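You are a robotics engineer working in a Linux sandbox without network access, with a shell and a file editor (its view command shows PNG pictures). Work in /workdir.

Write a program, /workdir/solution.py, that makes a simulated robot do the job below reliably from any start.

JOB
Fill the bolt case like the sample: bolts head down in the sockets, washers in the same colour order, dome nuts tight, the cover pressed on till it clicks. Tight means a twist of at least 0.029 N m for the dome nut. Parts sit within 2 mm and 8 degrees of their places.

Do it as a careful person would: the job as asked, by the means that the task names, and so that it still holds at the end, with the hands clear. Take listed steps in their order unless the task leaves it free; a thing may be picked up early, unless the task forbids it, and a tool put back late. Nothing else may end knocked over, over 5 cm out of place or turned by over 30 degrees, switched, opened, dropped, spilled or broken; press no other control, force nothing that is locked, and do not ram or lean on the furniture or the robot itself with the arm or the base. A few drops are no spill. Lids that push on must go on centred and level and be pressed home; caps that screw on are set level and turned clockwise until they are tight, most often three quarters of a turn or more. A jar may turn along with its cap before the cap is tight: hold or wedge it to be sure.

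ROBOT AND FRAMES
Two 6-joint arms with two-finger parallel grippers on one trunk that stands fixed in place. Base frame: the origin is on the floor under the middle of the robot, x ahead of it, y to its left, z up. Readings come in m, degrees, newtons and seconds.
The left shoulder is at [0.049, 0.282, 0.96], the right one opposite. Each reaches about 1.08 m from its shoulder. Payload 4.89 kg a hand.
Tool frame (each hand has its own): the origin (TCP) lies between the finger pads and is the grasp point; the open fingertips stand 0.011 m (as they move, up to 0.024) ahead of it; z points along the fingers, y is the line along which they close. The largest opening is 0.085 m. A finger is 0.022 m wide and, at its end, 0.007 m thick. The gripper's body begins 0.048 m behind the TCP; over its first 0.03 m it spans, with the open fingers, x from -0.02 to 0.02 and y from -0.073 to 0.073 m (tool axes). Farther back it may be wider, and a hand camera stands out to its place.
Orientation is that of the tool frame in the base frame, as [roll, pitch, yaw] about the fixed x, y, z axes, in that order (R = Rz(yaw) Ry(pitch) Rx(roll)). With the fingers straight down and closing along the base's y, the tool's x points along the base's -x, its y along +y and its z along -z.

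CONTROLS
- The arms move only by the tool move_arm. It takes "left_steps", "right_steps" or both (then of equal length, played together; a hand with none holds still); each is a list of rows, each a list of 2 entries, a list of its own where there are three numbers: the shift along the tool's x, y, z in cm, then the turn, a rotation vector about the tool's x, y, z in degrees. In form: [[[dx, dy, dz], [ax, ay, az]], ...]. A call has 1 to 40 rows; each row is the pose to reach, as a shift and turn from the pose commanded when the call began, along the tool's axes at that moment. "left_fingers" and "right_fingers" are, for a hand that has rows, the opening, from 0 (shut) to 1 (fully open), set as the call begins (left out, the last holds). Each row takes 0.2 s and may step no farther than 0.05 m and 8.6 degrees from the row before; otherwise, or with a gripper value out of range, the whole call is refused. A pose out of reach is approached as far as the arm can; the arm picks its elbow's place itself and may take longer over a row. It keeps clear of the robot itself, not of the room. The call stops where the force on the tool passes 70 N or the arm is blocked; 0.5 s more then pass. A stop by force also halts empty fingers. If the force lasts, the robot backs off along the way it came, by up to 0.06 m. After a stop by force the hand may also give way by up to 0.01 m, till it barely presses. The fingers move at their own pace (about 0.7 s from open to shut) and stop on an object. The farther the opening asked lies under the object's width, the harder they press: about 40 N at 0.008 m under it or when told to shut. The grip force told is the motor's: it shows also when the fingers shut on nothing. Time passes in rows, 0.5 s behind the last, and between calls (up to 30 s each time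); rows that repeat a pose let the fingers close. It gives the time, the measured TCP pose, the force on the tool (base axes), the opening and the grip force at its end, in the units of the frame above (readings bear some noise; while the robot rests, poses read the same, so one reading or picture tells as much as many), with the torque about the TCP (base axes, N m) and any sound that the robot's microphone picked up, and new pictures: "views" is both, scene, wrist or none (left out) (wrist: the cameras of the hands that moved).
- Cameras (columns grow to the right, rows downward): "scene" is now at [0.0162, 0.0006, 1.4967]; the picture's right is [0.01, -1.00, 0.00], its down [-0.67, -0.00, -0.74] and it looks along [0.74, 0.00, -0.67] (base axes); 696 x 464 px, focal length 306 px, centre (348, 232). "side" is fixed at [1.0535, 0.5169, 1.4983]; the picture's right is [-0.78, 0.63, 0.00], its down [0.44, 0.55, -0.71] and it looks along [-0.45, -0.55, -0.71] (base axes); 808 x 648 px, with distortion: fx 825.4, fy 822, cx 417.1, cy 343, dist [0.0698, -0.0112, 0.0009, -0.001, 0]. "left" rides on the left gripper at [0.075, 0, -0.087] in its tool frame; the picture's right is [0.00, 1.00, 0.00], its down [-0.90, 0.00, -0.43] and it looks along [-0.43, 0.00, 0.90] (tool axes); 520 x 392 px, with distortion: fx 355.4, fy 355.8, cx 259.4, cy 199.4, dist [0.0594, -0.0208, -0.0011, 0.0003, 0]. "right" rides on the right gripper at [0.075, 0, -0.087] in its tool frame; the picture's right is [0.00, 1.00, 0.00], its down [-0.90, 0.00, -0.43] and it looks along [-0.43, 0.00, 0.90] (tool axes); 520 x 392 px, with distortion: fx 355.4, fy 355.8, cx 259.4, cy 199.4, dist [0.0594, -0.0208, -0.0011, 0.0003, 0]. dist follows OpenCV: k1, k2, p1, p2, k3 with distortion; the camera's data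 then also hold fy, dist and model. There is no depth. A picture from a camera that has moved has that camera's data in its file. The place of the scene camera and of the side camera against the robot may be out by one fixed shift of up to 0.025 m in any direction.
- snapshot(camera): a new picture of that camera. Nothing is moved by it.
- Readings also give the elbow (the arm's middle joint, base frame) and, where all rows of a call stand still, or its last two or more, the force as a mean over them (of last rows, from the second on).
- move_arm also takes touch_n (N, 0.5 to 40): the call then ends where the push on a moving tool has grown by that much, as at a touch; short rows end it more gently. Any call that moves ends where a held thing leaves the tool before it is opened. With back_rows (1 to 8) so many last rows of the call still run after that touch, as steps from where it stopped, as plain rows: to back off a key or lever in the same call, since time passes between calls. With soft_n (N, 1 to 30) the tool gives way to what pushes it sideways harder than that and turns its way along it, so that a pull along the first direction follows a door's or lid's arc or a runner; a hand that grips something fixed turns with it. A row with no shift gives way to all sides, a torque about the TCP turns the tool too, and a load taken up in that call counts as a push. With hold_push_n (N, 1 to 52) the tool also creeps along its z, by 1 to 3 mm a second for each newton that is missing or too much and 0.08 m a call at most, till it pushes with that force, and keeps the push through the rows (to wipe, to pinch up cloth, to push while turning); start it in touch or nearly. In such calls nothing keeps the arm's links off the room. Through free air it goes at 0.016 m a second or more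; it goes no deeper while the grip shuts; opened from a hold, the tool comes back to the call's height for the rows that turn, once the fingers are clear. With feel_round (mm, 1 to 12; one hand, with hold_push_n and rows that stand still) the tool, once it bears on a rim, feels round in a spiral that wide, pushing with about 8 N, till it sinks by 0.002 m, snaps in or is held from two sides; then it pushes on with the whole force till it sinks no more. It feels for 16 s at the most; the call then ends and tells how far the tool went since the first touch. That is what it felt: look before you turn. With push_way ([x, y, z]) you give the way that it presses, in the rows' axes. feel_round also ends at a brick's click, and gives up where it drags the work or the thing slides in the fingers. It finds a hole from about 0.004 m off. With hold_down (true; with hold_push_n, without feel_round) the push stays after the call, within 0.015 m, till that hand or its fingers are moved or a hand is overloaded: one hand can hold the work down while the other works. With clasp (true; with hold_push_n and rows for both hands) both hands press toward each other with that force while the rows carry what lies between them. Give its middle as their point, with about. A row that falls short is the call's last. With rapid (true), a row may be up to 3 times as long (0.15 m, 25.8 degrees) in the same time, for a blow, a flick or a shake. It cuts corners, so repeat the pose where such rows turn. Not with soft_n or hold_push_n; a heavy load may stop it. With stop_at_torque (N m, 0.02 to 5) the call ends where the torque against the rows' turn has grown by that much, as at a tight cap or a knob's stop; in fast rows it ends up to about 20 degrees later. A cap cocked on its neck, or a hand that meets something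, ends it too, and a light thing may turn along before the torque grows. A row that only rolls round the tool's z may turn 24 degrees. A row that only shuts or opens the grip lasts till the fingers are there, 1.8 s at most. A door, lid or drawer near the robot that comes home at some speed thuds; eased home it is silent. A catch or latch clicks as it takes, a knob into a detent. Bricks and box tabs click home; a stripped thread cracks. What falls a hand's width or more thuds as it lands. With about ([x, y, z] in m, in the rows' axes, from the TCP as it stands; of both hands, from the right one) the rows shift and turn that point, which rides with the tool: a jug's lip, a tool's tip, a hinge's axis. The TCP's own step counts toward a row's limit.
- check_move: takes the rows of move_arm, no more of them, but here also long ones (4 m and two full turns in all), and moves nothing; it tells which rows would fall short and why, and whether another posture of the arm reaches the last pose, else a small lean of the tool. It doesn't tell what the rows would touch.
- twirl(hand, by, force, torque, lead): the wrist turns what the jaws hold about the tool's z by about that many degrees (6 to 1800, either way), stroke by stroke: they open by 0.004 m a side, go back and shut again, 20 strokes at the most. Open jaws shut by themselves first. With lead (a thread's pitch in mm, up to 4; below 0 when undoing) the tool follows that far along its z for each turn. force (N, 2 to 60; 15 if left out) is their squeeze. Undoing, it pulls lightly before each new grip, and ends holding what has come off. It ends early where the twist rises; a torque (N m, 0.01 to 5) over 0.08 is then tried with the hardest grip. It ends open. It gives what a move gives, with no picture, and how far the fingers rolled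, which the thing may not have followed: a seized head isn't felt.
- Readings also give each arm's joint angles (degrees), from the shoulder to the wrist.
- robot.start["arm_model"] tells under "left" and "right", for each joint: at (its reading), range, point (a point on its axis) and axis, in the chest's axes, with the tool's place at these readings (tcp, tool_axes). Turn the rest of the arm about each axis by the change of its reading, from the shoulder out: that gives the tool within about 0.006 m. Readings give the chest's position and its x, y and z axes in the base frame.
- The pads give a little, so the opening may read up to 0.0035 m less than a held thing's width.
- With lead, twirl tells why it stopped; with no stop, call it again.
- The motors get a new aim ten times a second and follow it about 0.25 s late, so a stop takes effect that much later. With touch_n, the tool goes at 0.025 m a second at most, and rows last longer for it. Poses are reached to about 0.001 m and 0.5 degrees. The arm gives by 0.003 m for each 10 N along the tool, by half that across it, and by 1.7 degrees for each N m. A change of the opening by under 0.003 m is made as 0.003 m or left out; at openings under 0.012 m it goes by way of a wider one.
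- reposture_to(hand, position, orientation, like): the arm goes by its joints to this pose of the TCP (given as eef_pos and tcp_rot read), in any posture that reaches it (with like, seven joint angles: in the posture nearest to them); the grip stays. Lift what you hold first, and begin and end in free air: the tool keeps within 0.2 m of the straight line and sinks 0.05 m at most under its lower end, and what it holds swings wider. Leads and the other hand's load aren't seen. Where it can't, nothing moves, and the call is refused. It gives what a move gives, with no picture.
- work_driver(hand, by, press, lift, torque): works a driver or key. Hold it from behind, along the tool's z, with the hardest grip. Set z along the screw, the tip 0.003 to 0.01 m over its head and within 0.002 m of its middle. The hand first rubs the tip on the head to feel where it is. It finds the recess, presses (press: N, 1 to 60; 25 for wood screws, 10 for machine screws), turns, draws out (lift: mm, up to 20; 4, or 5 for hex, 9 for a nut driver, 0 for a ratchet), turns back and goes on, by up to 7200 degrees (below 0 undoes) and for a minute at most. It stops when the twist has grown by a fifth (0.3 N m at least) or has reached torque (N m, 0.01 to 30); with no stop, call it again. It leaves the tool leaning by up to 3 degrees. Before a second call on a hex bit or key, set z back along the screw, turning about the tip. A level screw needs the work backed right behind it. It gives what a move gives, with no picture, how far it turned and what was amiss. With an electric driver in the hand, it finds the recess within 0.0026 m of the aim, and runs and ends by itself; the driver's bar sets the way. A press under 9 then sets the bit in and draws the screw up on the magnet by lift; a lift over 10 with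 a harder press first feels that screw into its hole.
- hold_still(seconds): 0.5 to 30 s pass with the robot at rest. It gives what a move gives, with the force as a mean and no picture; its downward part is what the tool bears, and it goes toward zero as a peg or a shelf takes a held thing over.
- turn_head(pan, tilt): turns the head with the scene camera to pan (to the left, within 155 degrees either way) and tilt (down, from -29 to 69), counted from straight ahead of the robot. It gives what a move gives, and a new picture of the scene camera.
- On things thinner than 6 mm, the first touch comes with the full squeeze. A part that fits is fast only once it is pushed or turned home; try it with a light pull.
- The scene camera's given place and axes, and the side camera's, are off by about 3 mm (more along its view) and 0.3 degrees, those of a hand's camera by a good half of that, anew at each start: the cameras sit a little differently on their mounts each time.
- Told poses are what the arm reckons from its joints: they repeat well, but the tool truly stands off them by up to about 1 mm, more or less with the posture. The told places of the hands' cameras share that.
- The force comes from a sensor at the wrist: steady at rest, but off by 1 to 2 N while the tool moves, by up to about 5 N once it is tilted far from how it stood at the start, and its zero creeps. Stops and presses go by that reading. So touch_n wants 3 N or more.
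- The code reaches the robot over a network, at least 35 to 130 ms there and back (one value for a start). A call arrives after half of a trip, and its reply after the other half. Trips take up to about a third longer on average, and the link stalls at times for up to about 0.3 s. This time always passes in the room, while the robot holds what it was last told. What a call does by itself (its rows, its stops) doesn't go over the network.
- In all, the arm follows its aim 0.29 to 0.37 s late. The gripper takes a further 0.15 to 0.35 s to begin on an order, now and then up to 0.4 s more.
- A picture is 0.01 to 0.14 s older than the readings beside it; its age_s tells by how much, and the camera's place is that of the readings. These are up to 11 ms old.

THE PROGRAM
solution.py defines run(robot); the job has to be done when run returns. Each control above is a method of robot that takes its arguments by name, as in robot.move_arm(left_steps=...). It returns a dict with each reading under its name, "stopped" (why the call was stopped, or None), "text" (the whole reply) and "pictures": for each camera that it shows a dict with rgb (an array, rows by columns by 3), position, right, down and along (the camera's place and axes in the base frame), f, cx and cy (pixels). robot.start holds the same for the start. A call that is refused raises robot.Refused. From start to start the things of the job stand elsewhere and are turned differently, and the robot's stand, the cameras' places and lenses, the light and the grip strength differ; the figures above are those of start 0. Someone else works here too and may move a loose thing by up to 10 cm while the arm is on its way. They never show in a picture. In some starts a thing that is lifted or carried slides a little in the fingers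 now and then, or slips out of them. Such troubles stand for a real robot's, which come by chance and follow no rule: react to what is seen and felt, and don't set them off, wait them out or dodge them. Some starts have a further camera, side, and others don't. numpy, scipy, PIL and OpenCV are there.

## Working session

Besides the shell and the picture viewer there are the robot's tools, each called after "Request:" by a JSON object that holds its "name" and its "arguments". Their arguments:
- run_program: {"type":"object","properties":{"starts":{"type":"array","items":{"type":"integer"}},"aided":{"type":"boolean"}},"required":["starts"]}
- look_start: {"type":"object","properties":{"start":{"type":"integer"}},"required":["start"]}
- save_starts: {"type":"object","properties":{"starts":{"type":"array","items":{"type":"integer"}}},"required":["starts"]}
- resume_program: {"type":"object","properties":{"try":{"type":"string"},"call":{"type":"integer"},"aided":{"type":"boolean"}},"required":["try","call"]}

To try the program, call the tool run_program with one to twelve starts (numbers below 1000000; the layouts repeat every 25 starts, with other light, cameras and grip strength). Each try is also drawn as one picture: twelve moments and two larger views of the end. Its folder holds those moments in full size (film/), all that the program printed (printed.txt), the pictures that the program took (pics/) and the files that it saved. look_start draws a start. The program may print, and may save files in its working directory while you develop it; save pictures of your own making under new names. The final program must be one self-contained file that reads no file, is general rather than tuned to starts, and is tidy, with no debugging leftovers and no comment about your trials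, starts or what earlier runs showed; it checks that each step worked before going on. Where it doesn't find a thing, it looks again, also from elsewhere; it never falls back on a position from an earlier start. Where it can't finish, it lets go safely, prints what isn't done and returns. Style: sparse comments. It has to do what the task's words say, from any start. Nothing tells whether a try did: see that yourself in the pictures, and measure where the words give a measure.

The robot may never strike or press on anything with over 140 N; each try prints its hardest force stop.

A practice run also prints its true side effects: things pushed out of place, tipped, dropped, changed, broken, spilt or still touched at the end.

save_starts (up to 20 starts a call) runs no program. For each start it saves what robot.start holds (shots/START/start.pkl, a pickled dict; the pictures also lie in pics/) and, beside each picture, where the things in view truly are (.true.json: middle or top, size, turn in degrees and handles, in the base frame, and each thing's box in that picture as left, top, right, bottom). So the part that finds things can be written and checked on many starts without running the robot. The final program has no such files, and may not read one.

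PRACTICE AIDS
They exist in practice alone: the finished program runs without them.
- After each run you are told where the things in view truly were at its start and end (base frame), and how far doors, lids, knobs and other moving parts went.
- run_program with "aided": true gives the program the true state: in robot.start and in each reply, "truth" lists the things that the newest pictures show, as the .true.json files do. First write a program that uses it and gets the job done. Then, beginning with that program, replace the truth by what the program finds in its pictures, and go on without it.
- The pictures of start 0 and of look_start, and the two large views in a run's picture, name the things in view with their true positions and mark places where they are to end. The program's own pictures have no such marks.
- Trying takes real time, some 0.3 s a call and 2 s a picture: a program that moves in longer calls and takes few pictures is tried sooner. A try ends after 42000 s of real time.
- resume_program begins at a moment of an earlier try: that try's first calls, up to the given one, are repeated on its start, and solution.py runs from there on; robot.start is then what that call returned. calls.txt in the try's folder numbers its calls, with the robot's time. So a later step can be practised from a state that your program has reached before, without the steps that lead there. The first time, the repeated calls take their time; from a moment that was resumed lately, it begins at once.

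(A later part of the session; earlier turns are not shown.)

```bash
cd /workdir && ls && cat mk.sh && wc -l src/*.py && cat src/a_base.py
```

```text
__pycache__
ba0.py
ba1.py
corr0_left.pkl
corr0_right.pkl
dev.py
exp.py
exp1.py
exp2.py
exp_old.py
harness.py
lib0.py
mk.sh
mkresume.py
mont.py
pics
runs
shots
solution.py
src
src_018
st.py
start0
state.py
summ.py
t1.py
t2.py
t3.py
t4.py
v
vis0.py
z0.py
z1.py
z2.py
z3.py
# dev build; "mk.sh final" builds the tidy file; "mk.sh exp FILE" adds an experiment that starts from state.py
if [ "$1" = final ]; then cat src/*.py | grep -v '# DEV$' | sed 's/  # FINAL$//' > solution.py
elif [ "$1" = exp ]; then (cat src/*.py | grep -v '# FINAL$'; cat state.py $2 harness.py) > solution.py
else (cat src/*.py | grep -v '# FINAL$'; cat harness.py) > solution.py; fi
python -m pyflakes solution.py 2>/dev/null; python -m py_compile solution.py
  251 src/a_base.py
  174 src/b_vision.py
  273 src/c_survey.py
   84 src/d_plan.py
  188 src/e_job.py
  363 src/f_work.py
 1333 total
"""Fills the bolt case like the sample: bolts, washers, dome nuts, cover."""
import itertools
from dataclasses import dataclass, replace
from functools import partial

import cv2
import numpy as np
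from scipy.ndimage import gaussian_filter1d
from scipy.spatial.transform import Rotation

MM = 0.001
UP = np.array([0.0, 0.0, 1.0])

# The robot
CAMERA_AT = np.array([0.075, 0.0, -0.087])
CAMERA_AXES = Rotation.from_euler("xyz", [-25.5, 0, 90], degrees=True).as_matrix()
FULL_OPENING = 0.085
TOOL_LENGTH, WRIST_SIDE, WRIST_AHEAD = 0.2423, 0.1337, 0.1
STRETCH_LIMIT = 0.809
GIVE_PER_NEWTON = 0.3 * MM


class Trouble(Exception):
    """The job can't go on."""


class Mishap(Trouble):
    """A step went wrong, but may be tried again."""


def turn(axis, degrees):
    return Rotation.from_euler(axis, degrees, degrees=True).as_matrix()


def tool_axes(yaw, lean=0.0):
    """Fingers down; a positive lean points them away from the camera's side."""
    return turn("z", yaw) @ turn("y", -lean) @ np.diag([-1.0, 1.0, -1.0])


def wrap(angle, period):
    return (angle + period / 2) % period - period / 2


def rotvec(matrix):
    return Rotation.from_matrix(matrix).as_rotvec(degrees=True)


def rotmat(vector):
    return Rotation.from_rotvec(vector, degrees=True).as_matrix()


def yaw_of(axes):
    return np.degrees(np.arctan2(-axes[0, 1], axes[1, 1]))


def between(start, end, step):
    """Evenly spaced poses up to end; the yaw never passes behind the wrist."""
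    (p0, a0), (p1, a1) = start, end
    yaw0, yaw1 = yaw_of(a0), yaw_of(a1)
    tilt = rotvec(turn("z", -yaw1) @ a1 @ a0.T @ turn("z", yaw0))
    angle = np.hypot(yaw1 - yaw0, np.linalg.norm(tilt))
    count = int(np.ceil(max(1, np.linalg.norm(p1 - p0) / step, angle / 7.5)))
    return [(p0 + (p1 - p0) * t, turn("z", yaw0 + (yaw1 - yaw0) * t) @ rotmat(tilt * t) @ turn("z", -yaw0) @ a0)
            for t in np.arange(1, count + 1) / count]


def tip_depth(opening):
    """How far the fingertips stand ahead of the TCP."""
    return np.sqrt(0.0575**2 - (opening / 2 - 0.0055) ** 2) - 0.0329


def rectangle(x0, x1, y0, y1, z):
    return np.array([[x0, y0, z], [x1, y0, z], [x1, y1, z], [x0, y1, z]])


def finger_sections(opening):
    """Cross-sections of each finger in the tool frame, from the tip back to the gripper's body."""
    tip, gap = tip_depth(opening), opening / 2
    sections = [(0, 11, gap, gap + 7.5 * MM), (15, 11, gap, gap + 13 * MM), (37, 14, gap, gap + 21 * MM),
                (50, 20, gap, gap + 33 * MM), (88, 20, 0, 0.07)]
    return [[rectangle(-x * MM, x * MM, sign * y0, sign * y1, tip - h * MM) for h, x, y0, y1 in sections]
            for sign in (-1, 1)]


class View:
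    """A hand camera's picture, with the means to map between it and the room."""

    def __init__(self, picture, tcp, opening, mount):
        u, _, vt = np.linalg.svd(np.array([picture["right"], picture["down"], picture["along"]]).T)
        self.told_axes = u @ vt
        self.tool = self.told_axes @ CAMERA_AXES.T
        self.tcp, self.opening = np.array(tcp), opening
        self.rgb = np.asarray(picture["rgb"])
        self.focal = np.array([picture["f"], picture.get("fy", picture["f"])])
        self.centre = np.array([picture["cx"], picture["cy"]])
        self.dist = np.array(picture.get("dist", np.zeros(5)), float)
        self.set_mount(mount)

    def set_mount(self, mount):
        self.mount = mount
        self.at = self.tcp + self.tool @ (CAMERA_AT + mount[:3])
        self.axes = self.told_axes @ Rotation.from_rotvec(mount[3:6]).as_matrix()

    def project(self, points):
        q = (points - self.at) @ self.axes
        depth = np.maximum(q[..., 2], MM)
        x, y = q[..., 0] / depth, q[..., 1] / depth
        k1, k2, p1, p2, k3 = self.dist
        r = np.minimum(x * x + y * y, 1.5)
        gain = 1 + r * (k1 + r * (k2 + r * k3))
        u = x * gain + 2 * p1 * x * y + p2 * (r + 2 * x * x)
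        v = y * gain + p1 * (r + 2 * y * y) + 2 * p2 * x * y
        return np.stack([u, v], -1) * self.focal + self.centre

    def cast(self, points, z):
        """Where the lines of sight through the points meet the level z."""
        ray = points - self.at
        return self.at[:2] + ray[..., :2] * ((z - self.at[2]) / ray[..., 2:])

    def clear_of_fingers(self, margin):
        hidden = np.zeros(self.rgb.shape[:2], np.uint8)
        for sections in finger_sections(self.opening):
            for pair in zip(sections[:3], sections[1:4]):
                uv = self.project(self.tcp + np.vstack(pair) @ self.tool.T)
                cv2.fillConvexPoly(hidden, cv2.convexHull(np.round(uv).astype(np.int32)), 1)
        return 1 - cv2.dilate(hidden, np.ones((2 * margin + 1,) * 2, np.uint8))

    def sample(self, points, margin=3):
        """The colours at a grid of points, and which of them the picture shows."""
        uv = self.project(points).astype(np.float32)
        rgb = cv2.remap(self.rgb, uv, None, cv2.INTER_CUBIC, borderMode=cv2.BORDER_REPLICATE)
        return rgb, cv2.remap(self.clear_of_fingers(margin), uv, None, cv2.INTER_NEAREST) > 0


class Arm:
    def __init__(self, robot, side):
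        self.robot, self.side = robot, side
        self.sign = 1 if side == "left" else -1
        start = robot.start
        self.base = np.array(start["chest position"]) + start["arm_model"][side]["point"][0]
        self.mount, self.wood, self.table, self.sounds = np.zeros(6), None, None, []
        self.read(start)
        self.aim, self.aim_axes = self.tcp, self.axes

    def read(self, reply):
        self.reply = reply
        self.tcp = np.array(reply[self.side + "_eef_pos"], float)
        self.axes = turn("xyz", reply[self.side + "_tcp_rot"])
        self.opening = reply[self.side + "_opening"]
        self.stopped = reply.get("stopped")
        self.sounds += [str(reply["heard"])] if reply.get("heard") else []
        self.force = np.array(reply[self.side + "_wrist_force"], float)  # DEV

    def posture(self, tcp, axes):
        """The distance from shoulder to wrist, and the arm's heading, for a pose."""
        wrist = tcp - TOOL_LENGTH * axes[:, 2] - self.base
        heading = np.arctan2(wrist[1], wrist[0]) + self.sign * np.arcsin(WRIST_SIDE / np.hypot(*wrist[:2]))
        side = np.array([-np.sin(heading), np.cos(heading), 0.0])
        ahead = np.cross(axes[:, 2], side)
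        wrist = wrist - WRIST_AHEAD * ahead / np.linalg.norm(ahead)
        return np.linalg.norm(wrist - side * (wrist @ side)), np.degrees(heading)

    def reaches(self, tcp, axes):
        return self.posture(tcp, axes)[0] <= STRETCH_LIMIT

    def stay(self):
        return self.aim, self.aim_axes

    def follow(self, poses, opening=None, **options):
        """Plays the poses as rows and keeps track of the commanded pose."""
        rows = [[(self.aim_axes.T @ (p - self.aim) * 100).tolist(), rotvec(self.aim_axes.T @ axes).tolist()]
                for p, axes in poses]
        options[self.side + "_steps"] = rows
        if opening is not None:
            options[self.side + "_fingers"] = float(np.clip(opening / FULL_OPENING, 0, 1))
        self.read(self.robot.move_arm(**options))
        aim, axes = poses[-1]
        miss, twist = self.tcp - aim, rotvec(self.axes @ axes.T)
        arrived = not self.stopped and np.linalg.norm(miss) < 2 * MM and np.linalg.norm(twist) < 1
        share = 0.3 if arrived else 1.0
        self.aim, self.aim_axes = aim + share * miss, rotmat(share * twist) @ axes

    def move(self, tcp, axes=None, opening=None, step=0.03, rest=0, **options):
        end = (np.array(tcp, float), self.aim_axes if axes is None else axes)
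        self.follow(between(self.stay(), end, step) + [end] * rest, opening, **options)

    def set_fingers(self, opening, **options):
        self.follow([self.stay()] * 5, opening, **options)

    def release(self, opening, **options):
        """Opens the fingers; freed of its load, the tool shows where it is commanded to be."""
        self.set_fingers(opening, **options)
        self.aim, self.aim_axes = self.tcp, self.axes

    def settle(self, tcp, axes):
        """The joints stick a little: comes down to the pose anew till the fingertips are truly there."""
        for _ in range(4):
            self.move(tcp, axes, step=0.012, rest=1)
            if np.linalg.norm((self.tcp - tcp + 0.02 * (self.axes - axes)[:, 2])[:2]) < 0.35 * MM:
                return
            self.move(tcp + UP * 6 * MM, axes)
        self.move(tcp, axes, rest=1)

    def touch_down(self, depth):
        """Sinks slowly; tells whether something was met."""
        self.move(self.aim - UP * depth, step=max(1 * MM, depth / 38), touch_n=3.5)
        return bool(self.stopped)

    def bear_down(self, force, rows=5):
        """Pushes straight down; the commanded pose then lies under the tool by the arm's give."""
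        self.follow([self.stay()] * rows, hold_push_n=force, push_way=(self.aim_axes.T @ -UP).tolist())
        dbg("   press", force, self.tcp * 1000, self.force, self.stopped)  # DEV
        self.aim = self.tcp - UP * force * GIVE_PER_NEWTON

    def within_reach(self, tcp, axes):
        """The pose, leaned outward about the fingertips as far as is needed to reach it."""
        tips = tcp + axes[:, 2] * 0.02
        across = np.cross(tips - self.base, UP)
        for lean in range(0, 40, 2):
            leaned = rotmat(lean * across / np.linalg.norm(across)) @ axes
            if self.reaches(tips - leaned[:, 2] * 0.02, leaned):
                return tips - leaned[:, 2] * 0.02, leaned
        raise Trouble(f"the {self.side} arm can't reach {np.round(tcp, 2)}")

    def travel(self, tcp, axes, height, opening=None, **options):
        """Up to the height, across, and down to the pose."""
        start, end = self.stay(), (np.array(tcp, float), axes)
        corners = [self.within_reach(p + UP * max(height - p[2], 0), a) for p, a in (start, end)]
        poses = []
        for a, b in itertools.pairwise([start, *corners, end]):
            if np.linalg.norm(a[0] - b[0]) > MM or np.linalg.norm(rotvec(a[1] @ b[1].T)) > 0.5:
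                poses += between(a, b, 0.035) + [b]
        poses += [end]
        while True:
            near = itertools.takewhile(lambda p: np.linalg.norm(rotvec(p[1] @ self.aim_axes.T)) < 160, poses[:40])
            count = len(list(near))
            if count == len(poses):
                self.follow(poses, opening, **options)
            else:
                self.follow(poses[:count], opening)
            poses = poses[count:]
            if self.stopped:
                raise Mishap(f"the {self.side} arm {self.stopped}")
            if not poses:
                return

    def on_table(self, at):
        return np.array([at[0], at[1], self.table])

    def view(self):
        return View(self.reply["pictures"][self.side], self.tcp, self.opening, self.mount)
```

```bash
cd /workdir && cat src/b_vision.py
```

```text
# The things; heights are over the table
SOCKET_YS = 38 * MM * np.array([-1.5, -0.5, 0.5, 1.5])
COLLAR_TOP = 17 * MM
HEAD_HEIGHT, BOLT_HEIGHT, WASHER_HEIGHT, NUT_HEX = 4 * MM, 16 * MM, 6 * MM, 7.4 * MM
BOLT_TIP, NUT_HEIGHT, NUT_CORNERS, THREAD_PITCH = BOLT_HEIGHT - HEAD_HEIGHT, 12 * MM, 11.55 * MM, 1 * MM
COVER_HALF, COVER_HEIGHT, COVER_SEAT = np.array([25 * MM, 84 * MM]), 34 * MM, 7 * MM
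SAMPLE_BEHIND, SAMPLE_WASHERS = 95 * MM, 50 * MM
GAP_STEP = 0.1 * MM


def ring(radius, z, count=24):
    """A level polygon; a hexagon's flats face x."""
    angles = (np.arange(count) + 0.5) * 2 * np.pi / count
    return np.stack([radius * np.cos(angles), radius * np.sin(angles), np.full(count, z)], -1)


def hexagon(flats, z):
    return ring(flats / np.sqrt(3), z, 6)


def hex_faces(flats, z0, z1):
    low, high = hexagon(flats, z0), hexagon(flats, z1)
    return [np.array([low[k - 1], low[k], high[k], high[k - 1]]) for k in range(6)]


def shank(z0, z1):
    return [np.vstack([ring(3 * MM, z0), ring(3 * MM, z1 - 0.8 * MM), ring(2.2 * MM, z1)]), ring(2.2 * MM, z1)]


def dome(radius, z):
    return np.vstack([ring(radius * np.cos(a), z + radius * np.sin(a)) for a in np.linspace(0, 1.5, 7)])


def cover_rim(z0, z1, width=2.2 * MM):
    (x, y), w = COVER_HALF, width
    bars = [(-x, w - x, -y, y), (x - w, x, -y, y), (-x, x, -y, w - y), (-x, x, y - w, y)]
    return [np.vstack([rectangle(*bar, z0), rectangle(*bar, z1)]) for bar in bars]


@dataclass
class Shape:
    """Convex patches, each of one unknown colour: walls, drawn far to near, then tops in their order."""
    walls: list
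    tops: list
    level: float


BOLT = Shape(hex_faces(10 * MM, 0, HEAD_HEIGHT),
             [hexagon(10 * MM, HEAD_HEIGHT)] + shank(HEAD_HEIGHT, BOLT_HEIGHT), 6 * MM)
NUT = Shape(hex_faces(10 * MM, 0, NUT_HEX), [hexagon(10 * MM, NUT_HEX), dome(4.6 * MM, NUT_HEX)], NUT_HEX)
WASHER = Shape([np.vstack([ring(10 * MM, 0, 48), ring(10 * MM, WASHER_HEIGHT - 0.6 * MM, 48)])],
               [ring(9.7 * MM, WASHER_HEIGHT, 48), ring(3.25 * MM, WASHER_HEIGHT)], WASHER_HEIGHT)
SOCKET = Shape([], [hexagon(flats * MM, 0) @ turn("z", 30) for flats in (17.2, 11.1)], 0.0)
COVER = Shape(cover_rim(0, 2.5 * MM), [], 1.5 * MM)
BOLT_IN_SOCKET = Shape([], SOCKET.tops + [hexagon(10 * MM, 0) @ turn("z", 30)] + shank(0, BOLT_TIP), 4 * MM)
WASHER_ON_BOLT = Shape(WASHER.walls, WASHER.tops[:1] + shank(WASHER_HEIGHT, BOLT_TIP), WASHER_HEIGHT)


def blur(image, sigma):
    return cv2.GaussianBlur(image, (0, 0), sigma)


def high_pass(image, seen, sigma):
    weight = seen.astype(np.float32)
    return (image - blur(image * weight, sigma) / (blur(weight, sigma) + 1e-3)) * weight


def erode(mask, radius):
    return cv2.erode(mask.astype(np.uint8), np.ones((2 * int(radius) + 1,) * 2, np.uint8)) > 0


def colour_features(rgb):
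    """Blueness, greenness and a damped brightness: light and shade count for little."""
    rgb = rgb.astype(np.float32)
    red, green, blue = np.moveaxis(rgb, -1, 0)
    total = red + green + blue + 40
    return np.stack([(blue - red) / total, (green - red) / total, 0.25 * np.log(total)], -1)


def level_grid(centre, half, res, z):
    nx, ny = (np.ceil(np.broadcast_to(half, 2) / res)).astype(int)
    xs, ys = centre[0] + res * np.arange(-nx, nx + 1), centre[1] + res * np.arange(-ny, ny + 1)
    return np.stack(np.broadcast_arrays(xs[:, None], ys[None, :], z), -1)


def fill(size, corners):
    """The convex hull of (row, column) points, with soft edges."""
    fine = np.zeros((size[0] * 3, size[1] * 3), np.uint8)
    hull = cv2.convexHull(np.round((corners[:, ::-1] * 3 + 1) * 16).astype(np.int32))
    cv2.fillConvexPoly(fine, hull, 255, cv2.LINE_8, 4)
    return cv2.resize(fine, (size[1], size[0]), interpolation=cv2.INTER_AREA).astype(np.float32) / 255


def peak_offset(before, at, after):
    curve = before + after - 2 * at
    return float(np.clip(0.5 * (before - after) / curve, -1, 1)) if curve < 0 else 0.0


@dataclass
class Fit:
    at: np.ndarray
    yaw: float
    energy: float
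    share: float


def patch_masks(view, shape, at, yaw, size, res):
    def placed(patch):
        return at + patch @ turn("z", yaw).T

    walls = sorted(map(placed, shape.walls), key=lambda p: -np.linalg.norm(p.mean(0) - view.at))
    masks = []
    for patch in walls + [placed(top) for top in shape.tops]:
        mask = fill(size, (view.cast(patch, at[2] + shape.level) - at[:2]) / res + np.array(size) // 2)
        masks = [m * (1 - mask) for m in masks] + [mask]
    return [m for m in masks if m.sum() > 4]


def fit_shape(view, shape, at, span, yaws=(0.0,), res=0.2 * MM):
    """Where, within span of at, the shape's patches best explain the edges in the picture."""
    at = np.array(at, float)
    z = at[2] + shape.level
    pixel = np.linalg.norm(at - view.at) / view.focal[0]
    sharp, wide = max(0.75 * pixel / res, 0.6), max(2.5 * pixel / res, 2.0)
    points = np.vstack(shape.walls + shape.tops)
    outline = np.vstack([view.cast(at + points @ turn("z", yaw).T, z) for yaw in yaws]) - at[:2]
    half = np.ceil(np.abs(outline).max(0) / res + 2 * wide).astype(int)
    size, reach = tuple(2 * half + 1), int(np.ceil(span / res)) + 1
    rgb, seen = view.sample(level_grid(at, (half + reach - 0.5) * res, res, z))
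    bands = [high_pass(feature, seen, wide) for feature in cv2.split(colour_features(rgb))]
    scores = []
    for yaw in yaws:
        masks = [blur(m, sharp) for m in patch_masks(view, shape, at, yaw, size, res)]
        basis = np.array([(m - blur(m, wide)).ravel() for m in masks])
        gram = basis @ basis.T
        basis = np.linalg.solve(np.linalg.cholesky(gram + np.eye(len(gram)) * 0.004 * gram.trace()), basis)
        scores.append(sum(cv2.matchTemplate(band, b.reshape(size).astype(np.float32), cv2.TM_CCORR) ** 2
                          for b in basis for band in bands))
    scores = np.array(scores)
    inner = scores[:, 1:-1, 1:-1]
    k, i, j = np.array(np.unravel_index(inner.argmax(), inner.shape)) + [0, 1, 1]
    shift = np.array([i + peak_offset(*scores[k, i - 1:i + 2, j]), j + peak_offset(*scores[k, i, j - 1:j + 2])])
    yaw = float(yaws[k])
    if 0 < k < len(yaws) - 1:
        yaw += peak_offset(*inner[k - 1:k + 2].max((1, 2))) * (yaws[1] - yaws[0])
    support = blur(sum(patch_masks(view, shape, at, yaw, size, res)), wide) > 0.08
    total = sum((band[i:i + size[0], j:j + size[1]][support] ** 2).sum() for band in bands)
    energy = float(scores[k, i, j])
    return Fit(at + np.append((shift - reach) * res, 0), yaw, energy * res**2 / pixel, energy / (total + 1e-9))


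def locate(view, shape, at, span, hexagonal=False, yaw=0.0):
    """A coarse fit, then a fine one."""
    fit = fit_shape(view, shape, at, span, np.arange(0.0, 60, 10) if hexagonal else (yaw,), 0.4 * MM)
    yaws = fit.yaw + np.arange(-10.0, 11, 5) if hexagonal else (yaw,)
    return fit_shape(view, shape, fit.at, 1.0 * MM, yaws)


def edges_in_gap(view, foot):
    """How strong the edges are on a line between the pads, across a held part's foot."""
    strip = level_grid(foot * [1, 0, 0], (22 * MM, 1.2 * MM), GAP_STEP, foot[2])
    features = colour_features(view.sample(view.tcp + strip @ view.tool.T)[0]).mean(1)
    slope = np.gradient(gaussian_filter1d(features, 2, axis=0), axis=0)
    return np.minimum(np.sqrt(np.linalg.norm(slope, axis=1)), 0.15)


def slide(before, after):
    """How far the edges in the gap have shifted."""
    reach = int(6 * MM / GAP_STEP)
    before, after = (edges - gaussian_filter1d(edges, 20) for edges in (before, after))
    match = np.correlate(after, before[reach:-reach])
    dbg("   match", match[reach - 3:reach + 4].max() / match.max(), match.max() / (before[reach:-reach] ** 2).sum())  # DEV
    return 0.0 if match[reach - 3:reach + 4].max() > 0.8 * match.max() else (match.argmax() - reach) * GAP_STEP
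```

```bash
cd /workdir && cat src/c_survey.py src/d_plan.py
```

```text
def table_height(views, centre):
    """The level at which two pictures agree best."""
    levels, agreement = np.arange(0.6, 0.93, 3 * MM), []
    for z in levels:
        samples = [view.sample(level_grid(centre, (0.14, 0.2), 2 * MM, z), 12) for view in views]
        both = samples[0][1] & samples[1][1]
        a, b = (high_pass(colour_features(rgb)[..., 0], both, 3) for rgb, _ in samples)
        agreement.append((a * b).sum() / np.sqrt((a * a).sum() * (b * b).sum() + 1e-9))
    return float(levels[np.argmax(agreement)])


def table_colour(view, tray):
    """The usual colour of the table top round the tray."""
    grid = level_grid(tray[:2] - [0.05, 0], (0.09, 0.22), 2 * MM, tray[2])
    rgb, seen = view.sample(grid, 12)
    beside = (np.abs(grid[..., :2] - tray[:2]) > [0.04, 0.115]).any(-1)
    return np.median(colour_features(rgb)[seen & beside][:, :2], axis=0)


def calibrate(views, centre, z, wood):
    """The camera's place on its mount, by making the table's grain agree between pictures."""
    state = np.append(views[0].mount, z)
    prior = np.diag(1 / np.array([2, 2, 2, 4, 4, 4, 0.1]) ** 2) / MM**2
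    for res in np.array([2, 2, 1.2, 1.2, 0.7, 0.7, 0.45, 0.45]) * MM:
        grid = level_grid(centre, 0.085, res, state[6])
        grains, masks, moves = [], [], []
        for view in views:
            rgb, seen = view.sample(grid, 12)
            features = colour_features(rgb)
            plain = np.linalg.norm(blur(features, 1)[..., :2] - wood, axis=-1) < 0.22
            mask = erode(seen, 2) & erode(plain, 3 * MM / res + 1)
            grain = high_pass(blur(features[..., 2], 1.2), mask, 4)
            grains.append(grain / np.sqrt(blur(grain**2, 8) + 1e-5))
            masks.append(erode(mask, 3))
        grains, masks = np.array(grains), np.array(masks)
        mean = (grains * masks).sum(0) / np.maximum(masks.sum(0), 1)
        slope = np.stack(np.gradient(mean, res), -1)
        used = masks.sum(0) >= 3
        points, slope, weight = grid[used], slope[used], masks[:, used].astype(float)
        for view in views:
            at, axes, columns = view.at, view.axes, []
            for nudge in np.eye(7) * 1e-5:
                view.set_mount(state[:6] + nudge[:6])
                rays = (points + UP * nudge[6] - view.at) @ view.axes @ axes.T
                view.set_mount(state[:6])
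                columns.append(((view.cast(at + rays, state[6]) - points[:, :2]) * slope).sum(1) / 1e-5)
            moves.append(np.stack(columns, -1))
        moves, error = np.array(moves), grains[:, used] - mean[used]
        moves -= (moves * weight[..., None]).sum(0) / weight.sum(0)[:, None]
        weight /= 1 + error**2
        weight *= len(views) / ((weight * (slope**2).sum(1)).sum() * (0.1 * MM) ** 2)
        moves, error, weight = moves.reshape(-1, 7), error.ravel(), weight.ravel()
        pull = prior @ (state - np.append(np.zeros(6), z)) + moves.T @ (weight * error)
        state = state - np.linalg.solve(prior + moves.T @ (moves * weight[:, None]), pull)
        for view in views:
            view.set_mount(state[:6])
    mismatch = np.average(error**2, weights=weight > 0)
    return state[:6], mismatch


@dataclass
class Block:
    """An upright box or, with no corners, a cylinder; at is the middle of its foot."""
    at: np.ndarray
    yaw: float
    half: np.ndarray
    height: float
    rounding: float = 0.0

    def distance(self, points):
        local = (points - self.at) @ turn("z", self.yaw)
        side = np.linalg.norm(np.maximum(np.abs(local[..., :2]) - self.half, 0), axis=-1) - self.rounding
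        return np.hypot(np.maximum(side, 0), np.maximum(local[..., 2] - self.height, 0))

    def hides(self, view, points, margin):
        x, y = self.half + self.rounding + margin
        corners = np.vstack([rectangle(-x, x, -y, y, 0), rectangle(-x, x, -y, y, self.height)])
        outline = view.cast(self.at + corners @ turn("z", self.yaw).T, points[0, 2])
        hull = cv2.convexHull((outline / MM).astype(np.float32))
        return np.array([cv2.pointPolygonTest(hull, tuple(p[:2] / MM), False) >= 0 for p in points])


def best_row(score, grid, yaws):
    """The place and yaw at which four spots, spaced like the sockets, score best together."""
    res = grid[1, 0, 0] - grid[0, 0, 0]
    best = (-np.inf, None, 0.0)
    for yaw in yaws:
        steps = [turn("z", yaw)[:2, 1] * y / res for y in SOCKET_YS]
        spots = np.array([cv2.warpAffine(score, np.float32([[1, 0, -dy], [0, 1, -dx]]), score.shape[::-1])
                          for dx, dy in steps])
        total = (spots.mean(0) + spots.min(0)) / 2
        if total.max() > best[0]:
            best = (total.max(), grid.reshape(-1, 3)[total.argmax()], float(yaw))
    return best


def annulus(inner, outer, size, res):
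    radius = np.linalg.norm(level_grid((0, 0), size, res, 0.0), axis=-1)
    return ((radius >= inner) & (radius <= outer)).astype(np.float32)


def find_tray(view, z):
    """The middle of the row of light collars on the dark tray, and its yaw."""
    res = 0.8 * MM
    grid = level_grid(view.at[:2] + [0.19, 0], (0.22, 0.3), res, z + COLLAR_TOP)
    rgb, seen = view.sample(grid)
    features = colour_features(rgb)
    collar = blur(annulus(5.8 * MM, 9 * MM, 10.5 * MM, res), 1)
    padded = np.pad(features[..., 2], len(collar) // 2, mode="edge")
    score = cv2.matchTemplate(padded, collar, cv2.TM_CCOEFF_NORMED)
    grey = np.linalg.norm(blur(features[..., :2], 6), axis=-1) < 0.2
    quality, at, yaw = best_row(blur(score * grey * erode(seen, 10), 1), grid, np.arange(-30, 30.1, 1))
    if quality < 0.3:
        return None
    return fit_tray(view, at - UP * COLLAR_TOP, yaw)


def fit_tray(view, at, yaw, span=3 * MM):
    """The tray's place and yaw from its four collars; their spacing gives the distance."""
    for _ in range(2):
        along = turn("z", yaw)[:, 1]
        fits = [locate(view, SOCKET, at + along * y + UP * COLLAR_TOP, span, yaw=yaw) for y in SOCKET_YS]
        if min(fit.share for fit in fits) < 0.4:
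            return None
        spots = np.array([fit.at for fit in fits])
        along = SOCKET_YS @ spots / (SOCKET_YS @ SOCKET_YS)
        at = view.at + (spots.mean(0) - view.at) / np.linalg.norm(along) - UP * COLLAR_TOP
        yaw = np.degrees(np.arctan2(-along[0], along[1]))
    return at, yaw


def hue(rgb):
    red, green, blue = np.asarray(rgb, float)
    return np.degrees(np.arctan2(np.sqrt(3) * (green - blue), 2 * red - green - blue))


def ring_colour(view, centre, radii):
    rgb, seen = view.sample(centre + np.array([ring(r, 0) for r in radii]))
    return rgb[seen].astype(float)


def washer_hue(view, at):
    colours = ring_colour(view, at + UP * WASHER_HEIGHT, (6.5 * MM, 8 * MM))
    return hue(np.median(colours, axis=0)) if len(colours) else np.nan


def read_sample(view, expected, yaw):
    """The sample's place and the hues of its washers, in the order of the sockets."""
    res = 0.6 * MM
    grid = level_grid(expected, (0.05, 0.13), res, expected[2] + SAMPLE_WASHERS)
    rgb, seen = view.sample(grid)
    chroma = blur(colour_features(rgb)[..., :2], 1)
    inside, outside = annulus(6.5 * MM, 9 * MM, 16 * MM, res), annulus(12 * MM, 15 * MM, 16 * MM, res)
    inside, outside = (cv2.filter2D(chroma, -1, kernel / kernel.sum()) for kernel in (inside, outside))
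    score = (np.linalg.norm(inside - outside, axis=-1) - np.linalg.norm(outside, axis=-1) / 2) * erode(seen, 5)
    quality, at, yaw = best_row(score, grid, yaw + np.arange(-6, 6.1, 2))
    hues = []
    for y in SOCKET_YS:
        colours = ring_colour(view, at + turn("z", yaw)[:, 1] * y, (7 * MM, 8 * MM, 9 * MM))
        if quality < 0.03 or len(colours) < 30:
            return None
        vivid = np.ptp(colours, axis=1)
        hues.append(hue(np.median(colours[vivid >= np.median(vivid)], axis=0)))
    return at - UP * SAMPLE_WASHERS, hues


def strangeness(view, grid, wood):
    """How far each place's colour is from the table's, and where the picture shows it."""
    rgb, seen = view.sample(grid, 10)
    return np.linalg.norm(colour_features(rgb)[..., :2] - wood, axis=-1), seen


def bare_share(view, at, radius, wood):
    """How much of a square on the table is seen to be bare."""
    odd, seen = strangeness(view, level_grid(at, radius, 1 * MM, at[2]), wood)
    return np.mean(seen & (odd < 0.2))


def disc(radius):
    return cv2.getStructuringElement(cv2.MORPH_ELLIPSE, (2 * int(radius) + 1,) * 2)


def find_cover(view, centre, half, z, wood, fixtures):
    """The rim of the clear cover: a thin line all round a rectangle."""
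    res = 1.2 * MM
    grid = level_grid(centre, half, res, z + COVER.level)
    odd, seen = strangeness(view, grid, wood)
    for block in fixtures:
        seen &= block.distance(grid) > 2 * MM
    line = cv2.morphologyEx(blur(odd, 0.6), cv2.MORPH_TOPHAT, disc(3))
    line = blur(np.minimum(line, 0.2) * erode(seen, 1), 0.8)
    x, y = COVER_HALF - 1.1 * MM
    sides = [np.linspace([s * x, -y], [s * x, y], 30) for s in (-1, 1)]
    sides += [np.linspace([-x, s * y], [x, s * y], 12) for s in (-1, 1)]
    pad = int(0.09 / res)
    padded, (rows, cols) = np.pad(line, pad), line.shape
    best = (0.0, None, 0.0)
    for yaw in np.arange(-90, 90, 1.5):
        means = [sum(padded[i:i + rows, j:j + cols] for i, j in pad + np.round(
            side @ turn("z", yaw)[:2, :2].T / res).astype(int)) / len(side) for side in sides]
        total = np.prod(means, axis=0) ** 0.25
        if total.max() > best[0]:
            best = (total.max(), grid.reshape(-1, 3)[total.argmax()] - UP * COVER.level, yaw)
    if best[0] < 0.05:
        return None
    return fit_cover(view, best[1], best[2])


def fit_cover(view, at, yaw):
    fit = fit_shape(view, COVER, at, 4 * MM, yaw + np.arange(-2, 2.1, 0.5), 0.45 * MM)
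    return Part("cover", fit.at, fit.yaw, fit.share)


@dataclass(eq=False)
class Part:
    kind: str
    at: np.ndarray
    yaw: float
    share: float
    hue: float = 0.0
    boltness: float = 0.0

    def block(self):
        if self.kind == "cover":
            return Block(self.at, self.yaw, COVER_HALF, COVER_HEIGHT)
        radius, height = (10 * MM, WASHER_HEIGHT) if self.kind == "washer" else (6 * MM, BOLT_HEIGHT)
        return Block(self.at, 0.0, np.zeros(2), height, radius)


SHAPES = {"bolt": BOLT, "nut": NUT, "washer": WASHER, "cover": COVER}
LEAST_SHARE = {"bolt": 0.52, "nut": 0.52, "washer": 0.4, "cover": 0.45}


def identify(view, at, span, kinds):
    """The kind of part that fits best near at."""
    fits = {kind: locate(view, SHAPES[kind], at, span, kind != "washer") for kind in kinds}
    kind = max(fits, key=lambda k: fits[k].share)
    fit = fits[kind]
    if kind == "washer":
        return Part(kind, fit.at, fit.yaw, fit.share, hue=washer_hue(view, fit.at))
    return Part(kind, fit.at, fit.yaw, fit.share, boltness=fits["bolt"].share - fits["nut"].share)


def find_parts(view, centre, half, z, wood, fixtures):
    """The bolts, nuts and washers that stand free on the table."""
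    res = 1.0 * MM
    grid = level_grid(centre, np.add(half, 0.025), res, z + 6 * MM)
    odd, seen = strangeness(view, grid, wood)
    odd = blur(odd * seen, 1)
    raised = odd - cv2.morphologyEx(odd, cv2.MORPH_OPEN, disc(14))
    blobs = blur(cv2.morphologyEx(cv2.morphologyEx(raised, cv2.MORPH_CLOSE, disc(4)), cv2.MORPH_OPEN, disc(2)), 3)
    around = annulus(15 * MM, 18 * MM, 18 * MM, res)
    bare = cv2.filter2D(((odd < 0.25) & seen).astype(np.float32), -1, around / around.sum())
    peaks = (blobs == cv2.dilate(blobs, disc(10))) & (blobs > 0.1) & (bare > 0.5) & erode(seen, 9)
    peaks &= (np.abs(grid[..., :2] - centre[:2]) <= half).all(-1)
    spots, parts = grid[peaks], []
    for block in fixtures:
        spots = spots[~block.hides(view, spots, 0.0)] if len(spots) else spots
    for spot in spots:
        colour = np.median(ring_colour(view, spot, (3 * MM, 4.5 * MM, 6 * MM)), axis=0)
        odd_hue = abs(wrap(hue(colour) - hue(wood_rgb(wood)), 360)) > 18
        kinds = ["washer"] if odd_hue and np.ptp(colour) > 0.45 * colour.max() else ["bolt", "nut"]
        part = identify(view, spot - UP * 6 * MM, 4 * MM, kinds)
        dbg("      blob", part)  # DEV
        if part.share > LEAST_SHARE[part.kind] and all(np.linalg.norm(part.at - other.at) > 8 * MM for other in parts):
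            parts.append(part)
    return parts


def wood_rgb(wood):
    return np.array([0.0, wood[1], wood[0]])


# By kind: the width between the pads, the opening before the grip, the fingertips' height over the part's foot
GRIPS = {"bolt": (6 * MM, 20 * MM, 5.5 * MM), "washer": (20 * MM, 30 * MM, 1.2 * MM),
         "nut": (10 * MM, 20 * MM, 1.5 * MM), "cover": (50 * MM, 66 * MM, 16 * MM)}
LOOK_RISE = 40 * MM
LEANS = (0, 5, 10, 15, 20)
STROKE = 120


def grip_pose(kind, at, yaw, lean):
    """The pose that holds an upright part whose foot is at; leaning, it sits nearer the lower corner."""
    width, _, height = GRIPS[kind]
    axes = tool_axes(yaw, lean)
    aside = 0.0 if kind == "cover" else np.clip(lean * 0.4, -5, 5) * MM
    sine = np.sin(np.radians(lean))
    edge = at + UP * (height + 11 * MM * abs(sine) - aside * sine)
    return edge - axes @ [aside, 0, tip_depth(width)], axes


def hand_points(opening):
    """Points on the outside of the fingers, the gripper's body and its camera, in the tool frame."""
    lumps = [pair for sections in finger_sections(opening) for pair in itertools.pairwise(sections)]
    lumps.append([rectangle(0.045, 0.1, -0.03, 0.03, z) for z in (-0.068, -0.12)])
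    lumps.append([rectangle(-0.038, 0.038, -0.038, 0.038, z) for z in (-0.062, -0.1)])
    points = []
    for low, high in lumps:
        for corners in np.linspace(low, high, 4):
            points += [np.linspace(corners[k - 1], corners[k], 4, endpoint=False) for k in range(4)]
    return np.vstack(points)


def clearance(pose, opening_points, blocks):
    points = pose[0] + opening_points @ pose[1].T
    near = [block for block in blocks if np.linalg.norm(block.at[:2] - pose[0][:2]) < 0.12 + block.half.max()]
    return min([block.distance(points).min() for block in near], default=1.0)


def pose_costs(arm, kind, at, yaws, lean, blocks, rise=LOOK_RISE):
    """For each yaw, how awkward it is to hold a part there; infinite where it can't be done."""
    points, costs = hand_points(GRIPS[kind][1]), []
    for yaw in yaws:
        tcp, axes = grip_pose(kind, at, yaw, lean)
        stretch, heading = arm.posture(tcp + UP * rise, axes)
        if stretch > STRETCH_LIMIT or abs(yaw - heading) > 135 or abs(yaw) > 170:
            costs.append(np.inf)
            continue
        room = min(clearance((tcp + UP * up, axes), points, blocks) for up in (0, rise / 2))
        tight = max(0, 1 - room / (9 * MM))
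        costs.append(np.inf if room < 1.5 * MM else abs(yaw - heading) / 15 + 30 * tight**2)
    return np.array(costs)


@dataclass
class Plan:
    cost: float
    arm: Arm
    lean: float
    pick_yaw: float
    place_yaw: float


def plan_carry(arm, part, goal, goal_yaw, blocks, screw=False):
    """The best way for an arm to take a part and set it down upright at the goal, turned to goal_yaw if given."""
    period = {"cover": 180, "nut": 60}.get(part.kind, 15)
    picks = wrap(part.yaw + 90, period) + np.arange(-180, 181, period)
    places = np.arange(-180.0, 181, 15) + (0 if goal_yaw is None else wrap(goal_yaw, 15))
    apart = places[None, :] - picks[:, None]
    pairing = np.abs(apart) / 60
    if goal_yaw is not None:
        pairing[np.abs(wrap(part.yaw + apart - goal_yaw, 180 if part.kind == "cover" else 60)) > 1] = np.inf
    best = Plan(np.inf, arm, 0, 0, 0)
    for lean in LEANS:
        costs = pose_costs(arm, part.kind, part.at, picks, lean, blocks)[:, None] + pairing + lean
        if costs.min() >= best.cost:
            continue
        costs = costs + pose_costs(arm, part.kind, goal, places, lean, blocks)
        if screw:
            strokes, span = pose_costs(arm, part.kind, goal, places, lean, blocks, 4 * MM), STROKE // 15
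            costs = costs + [strokes[j - span:j + 1].max() if j >= span else np.inf for j in range(len(places))]
        i, j = np.unravel_index(costs.argmin(), costs.shape)
        if costs[i, j] < best.cost:
            best = Plan(costs[i, j], arm, lean, picks[i], places[j])
    return best
```

```bash
cd /workdir && cat src/e_job.py
```

```text
TRAVEL_HEIGHT = 0.118
# Places to look at, from the tray; all but the first two of an arm are used only while something is missing
SURVEY = {"right": [(-0.12, -0.12), (-0.01, -0.17), (-0.12, 0.0), (0.07, -0.19), (-0.06, -0.26), (-0.17, -0.1)],
          "left": [(-0.12, 0.19), (-0.01, 0.22), (-0.12, 0.36), (-0.01, 0.38), (0.07, 0.22), (-0.17, 0.1)]}


class Bench:
    """Knows where things are, and moves the arms about to see them."""

    def __init__(self, robot):
        self.arms = [Arm(robot, "right"), Arm(robot, "left")]
        self.out = set(self.arms)
        self.parts = []

    def park(self, arm):
        if arm in self.out:
            home = arm.base + [0.48, 0, 0.1]
            arm.travel(home, tool_axes(0), min(home[2], arm.aim[2] + 0.12))
            self.out.discard(arm)

    def call(self, arm):
        for other in self.arms:
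            if other is not arm:
                self.park(other)
        self.out.add(arm)

    def go(self, arm, tcp, axes, opening=None, look=False):
        self.call(arm)
        arm.travel(tcp, axes, self.tray[2] + TRAVEL_HEIGHT, opening, views="wrist" if look else "none")
        return arm.view() if look else None

    def look_at(self, arm, target, distance, yaw=0.0, lean=0.0):
        """A picture with the open hand pointing at the target, leaned outward as far as its reach needs."""
        across = np.cross(target - arm.base, UP)
        for outward in range(0, 46, 3):
            axes = rotmat(outward * across / np.linalg.norm(across)) @ tool_axes(yaw, lean)
            tcp = target - axes[:, 2] * distance
            tcp[2] = max(tcp[2], self.tray[2] + 0.095)
            if arm.reaches(tcp, axes):
                return self.go(arm, tcp, axes, FULL_OPENING, look=True)
        raise Mishap(f"the {arm.side} arm can't get a view of {np.round(target, 2)}")

    def nearest_arm(self, at):
        return min(self.arms, key=lambda arm: np.linalg.norm(arm.base - at))

    def from_tray(self, x, y):
        return self.tray + turn("z", self.tray_yaw) @ [x, y, 0]

    def fixtures(self):
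        return [Block(self.tray, self.tray_yaw, np.array([34, 110]) * MM, 8 * MM),
                Block(self.tray, self.tray_yaw, np.array([26, 85]) * MM, 13 * MM),
                Block(self.sample, self.tray_yaw, np.array([28, 90]) * MM, 68 * MM)]

    def blocks(self, but=None):
        return self.fixtures() + [part.block() for part in self.parts if part is not but]

    def find_case(self):
        for arm, ys in zip(self.arms * 2, [(-0.07, 0.04), (0.2, 0.09), (-0.25, -0.16), (0.0, 0.1)]):
            self.call(arm)
            views = []
            for y in ys:
                arm.travel(arm.base * [0, 0, 1] + [0.68, y, 0.11], tool_axes(0, 10), 0.0, FULL_OPENING,
                           views="wrist")
                views.append(arm.view())
            z = table_height(views, (0.82, np.mean(ys)))
            for view in views:
                if found := find_tray(view, z):
                    self.tray, self.tray_yaw = found
                    self.sample = self.from_tray(SAMPLE_BEHIND, 0)
                    for each in self.arms:
                        each.table = self.tray[2]
                    return
        raise Trouble("the tray was not found")

    def read_colours(self):
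        """The hues of the sample's washers, socket by socket."""
        arms = sorted(self.arms, key=lambda arm: np.linalg.norm(arm.base - self.tray))
        for distance, arm in itertools.product((0.17, 0.13, 0.22), arms):
            view = self.look_at(arm, self.from_tray(0.04, 0), distance)
            if found := read_sample(view, self.sample, self.tray_yaw):
                gaps = [abs(wrap(a - b, 360)) for a, b in itertools.combinations(found[1], 2)]
                if min(gaps) > 15:
                    self.sample, self.hues = found
                    return
        raise Trouble("the sample's colours could not be read")

    def note(self, seen):
        """Takes a sighting into the list of loose parts; bolt or nut is told from all views together."""
        for part in self.parts:
            near = np.linalg.norm(part.at[:2] - seen.at[:2]) < 9 * MM
            if part.kind == seen.kind == "cover" or (near and "cover" not in (part.kind, seen.kind)):
                part.at, part.yaw, part.share, part.hue, part.kind = seen.at, seen.yaw, seen.share, seen.hue, seen.kind
                part.boltness += seen.boltness
                if part.kind in ("bolt", "nut"):
                    part.kind = "bolt" if part.boltness > 0 else "nut"
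                return
        self.parts.append(seen)

    def observe(self, arm, view, centre, half, cover=True):
        """Brings the list of loose parts up to date from a picture."""
        if cover and (seen := find_cover(view, centre, half, arm.table, arm.wood, self.fixtures())):
            dbg("      cover", seen)  # DEV
            if seen.share > LEAST_SHARE["cover"]:
                self.note(seen)
        for seen in find_parts(view, centre, half, arm.table, arm.wood, self.fixtures()):
            self.note(seen)
        covers = [part.block() for part in self.parts if part.kind == "cover"]
        self.parts = [part for part in self.parts if part.kind == "cover" or not (
            any(block.distance(part.at) < 3 * MM for block in covers)
            or bare_share(view, part.at + UP * 5 * MM, 7 * MM, arm.wood) > 0.97)]

    def scan(self, arm, target):
        view = self.look_at(arm, target, 0.2, lean=6)
        if arm.wood is None:
            arm.wood = table_colour(view, self.tray)
        self.observe(arm, view, np.array([self.tray[0], target[1]]), (0.22, 0.25))

    def search(self, enough):
        """Looks over the table from one place after another till enough is found."""
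        for arm in self.arms:
            for x, y in SURVEY[arm.side]:
                if enough():
                    return
                self.scan(arm, self.from_tray(x, y))

    def free_spots(self, near, room):
        """Places on the table with room round them, the nearest first."""
        spots = level_grid(self.from_tray(-0.02, 0.05), (0.11, 0.28), 10 * MM, self.tray[2]).reshape(-1, 3)
        gaps = np.min([block.distance(spots) for block in self.blocks()], axis=0)
        return spots[np.argsort(np.linalg.norm(spots - near, axis=1) + 50 * np.maximum(room - gaps, 0))]

    def feel_top(self, arm, top, half_width, above, below):
        """The height at which the shut fingers meet a top expected here, or None."""
        heading = arm.posture(top, tool_axes(0))[1]
        for lean in LEANS:
            axes = tool_axes(heading, lean)
            tip = np.array([0, 3.5 * MM, tip_depth(0)])
            rise = min(half_width, 11 * MM) * np.tan(np.radians(lean))
            tcp = top + UP * (rise + above) - axes @ tip
            if arm.reaches(tcp + UP * 0.02, axes):
                break
        if np.linalg.norm(arm.aim[:2] - tcp[:2]) > 0.03 or arm not in self.out:
            self.go(arm, tcp + UP * 0.01, axes, 0)
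        else:
            arm.travel(tcp + UP * 0.01, axes, tcp[2] + 0.015, 0)
        arm.move(tcp, rest=1)
        met = arm.touch_down(above + below)
        return (arm.tcp + arm.axes @ tip)[2] - rise if met else None

    def calibrate(self, arm):
        """Feels the table's height, and finds how the hand's camera sits from pictures all round."""
        for x, y in ((-0.08, 0.15), (-0.1, 0.22), (-0.03, 0.2)):
            near = self.from_tray(x, arm.sign * y)
            spot = self.free_spots(near, 0.035)[0]
            heading = arm.posture(spot, tool_axes(0))[1]
            views = [self.look_at(arm, spot, distance, heading + yaw, lean) for yaw, lean, distance in
                     [(-110, 0, 0.1), (-55, 0, 0.1), (0, 18, 0.11), (55, 0, 0.1), (110, 0, 0.1), (0, 0, 0.17),
                      (0, 0, 0.1)]]
            self.observe(arm, views[-1], spot, (0.09, 0.09), cover=False)
            spot = self.free_spots(spot, 0.03)[0]
            if bare_share(views[-1], spot, 16 * MM, arm.wood) < 0.95:
                continue
            height = self.feel_top(arm, spot, 1.0, 6 * MM, 8 * MM)
            if height is None:
                continue
            arm.table = height
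            mount, mismatch = calibrate(views, spot, arm.table, arm.wood)
            dbg(arm.side, "table", arm.table, "mount", mount * 1000, mismatch)  # DEV
            if mismatch < 0.25:
                arm.mount = mount
                return
        raise Trouble(f"the {arm.side} hand's camera could not be calibrated")

    def survey(self):
        self.find_case()
        self.read_colours()
        dbg("tray", self.tray, self.tray_yaw, self.sample, np.array(self.hues))  # DEV
        for arm in self.arms:
            for x, y in SURVEY[arm.side][:2]:
                self.scan(arm, self.from_tray(x, y))
            self.calibrate(arm)
        self.search(lambda: len(self.parts) >= 3 * len(SOCKET_YS) + 1)
        arm = self.nearest_arm(self.tray)
        if found := fit_tray(self.look_at(arm, self.tray, 0.1), self.tray, self.tray_yaw, 6 * MM):
            self.tray[:2], self.tray_yaw = found[0][:2], found[1]
        dbg("tray", self.tray, self.tray_yaw, *self.parts, sep="\n")  # DEV
```

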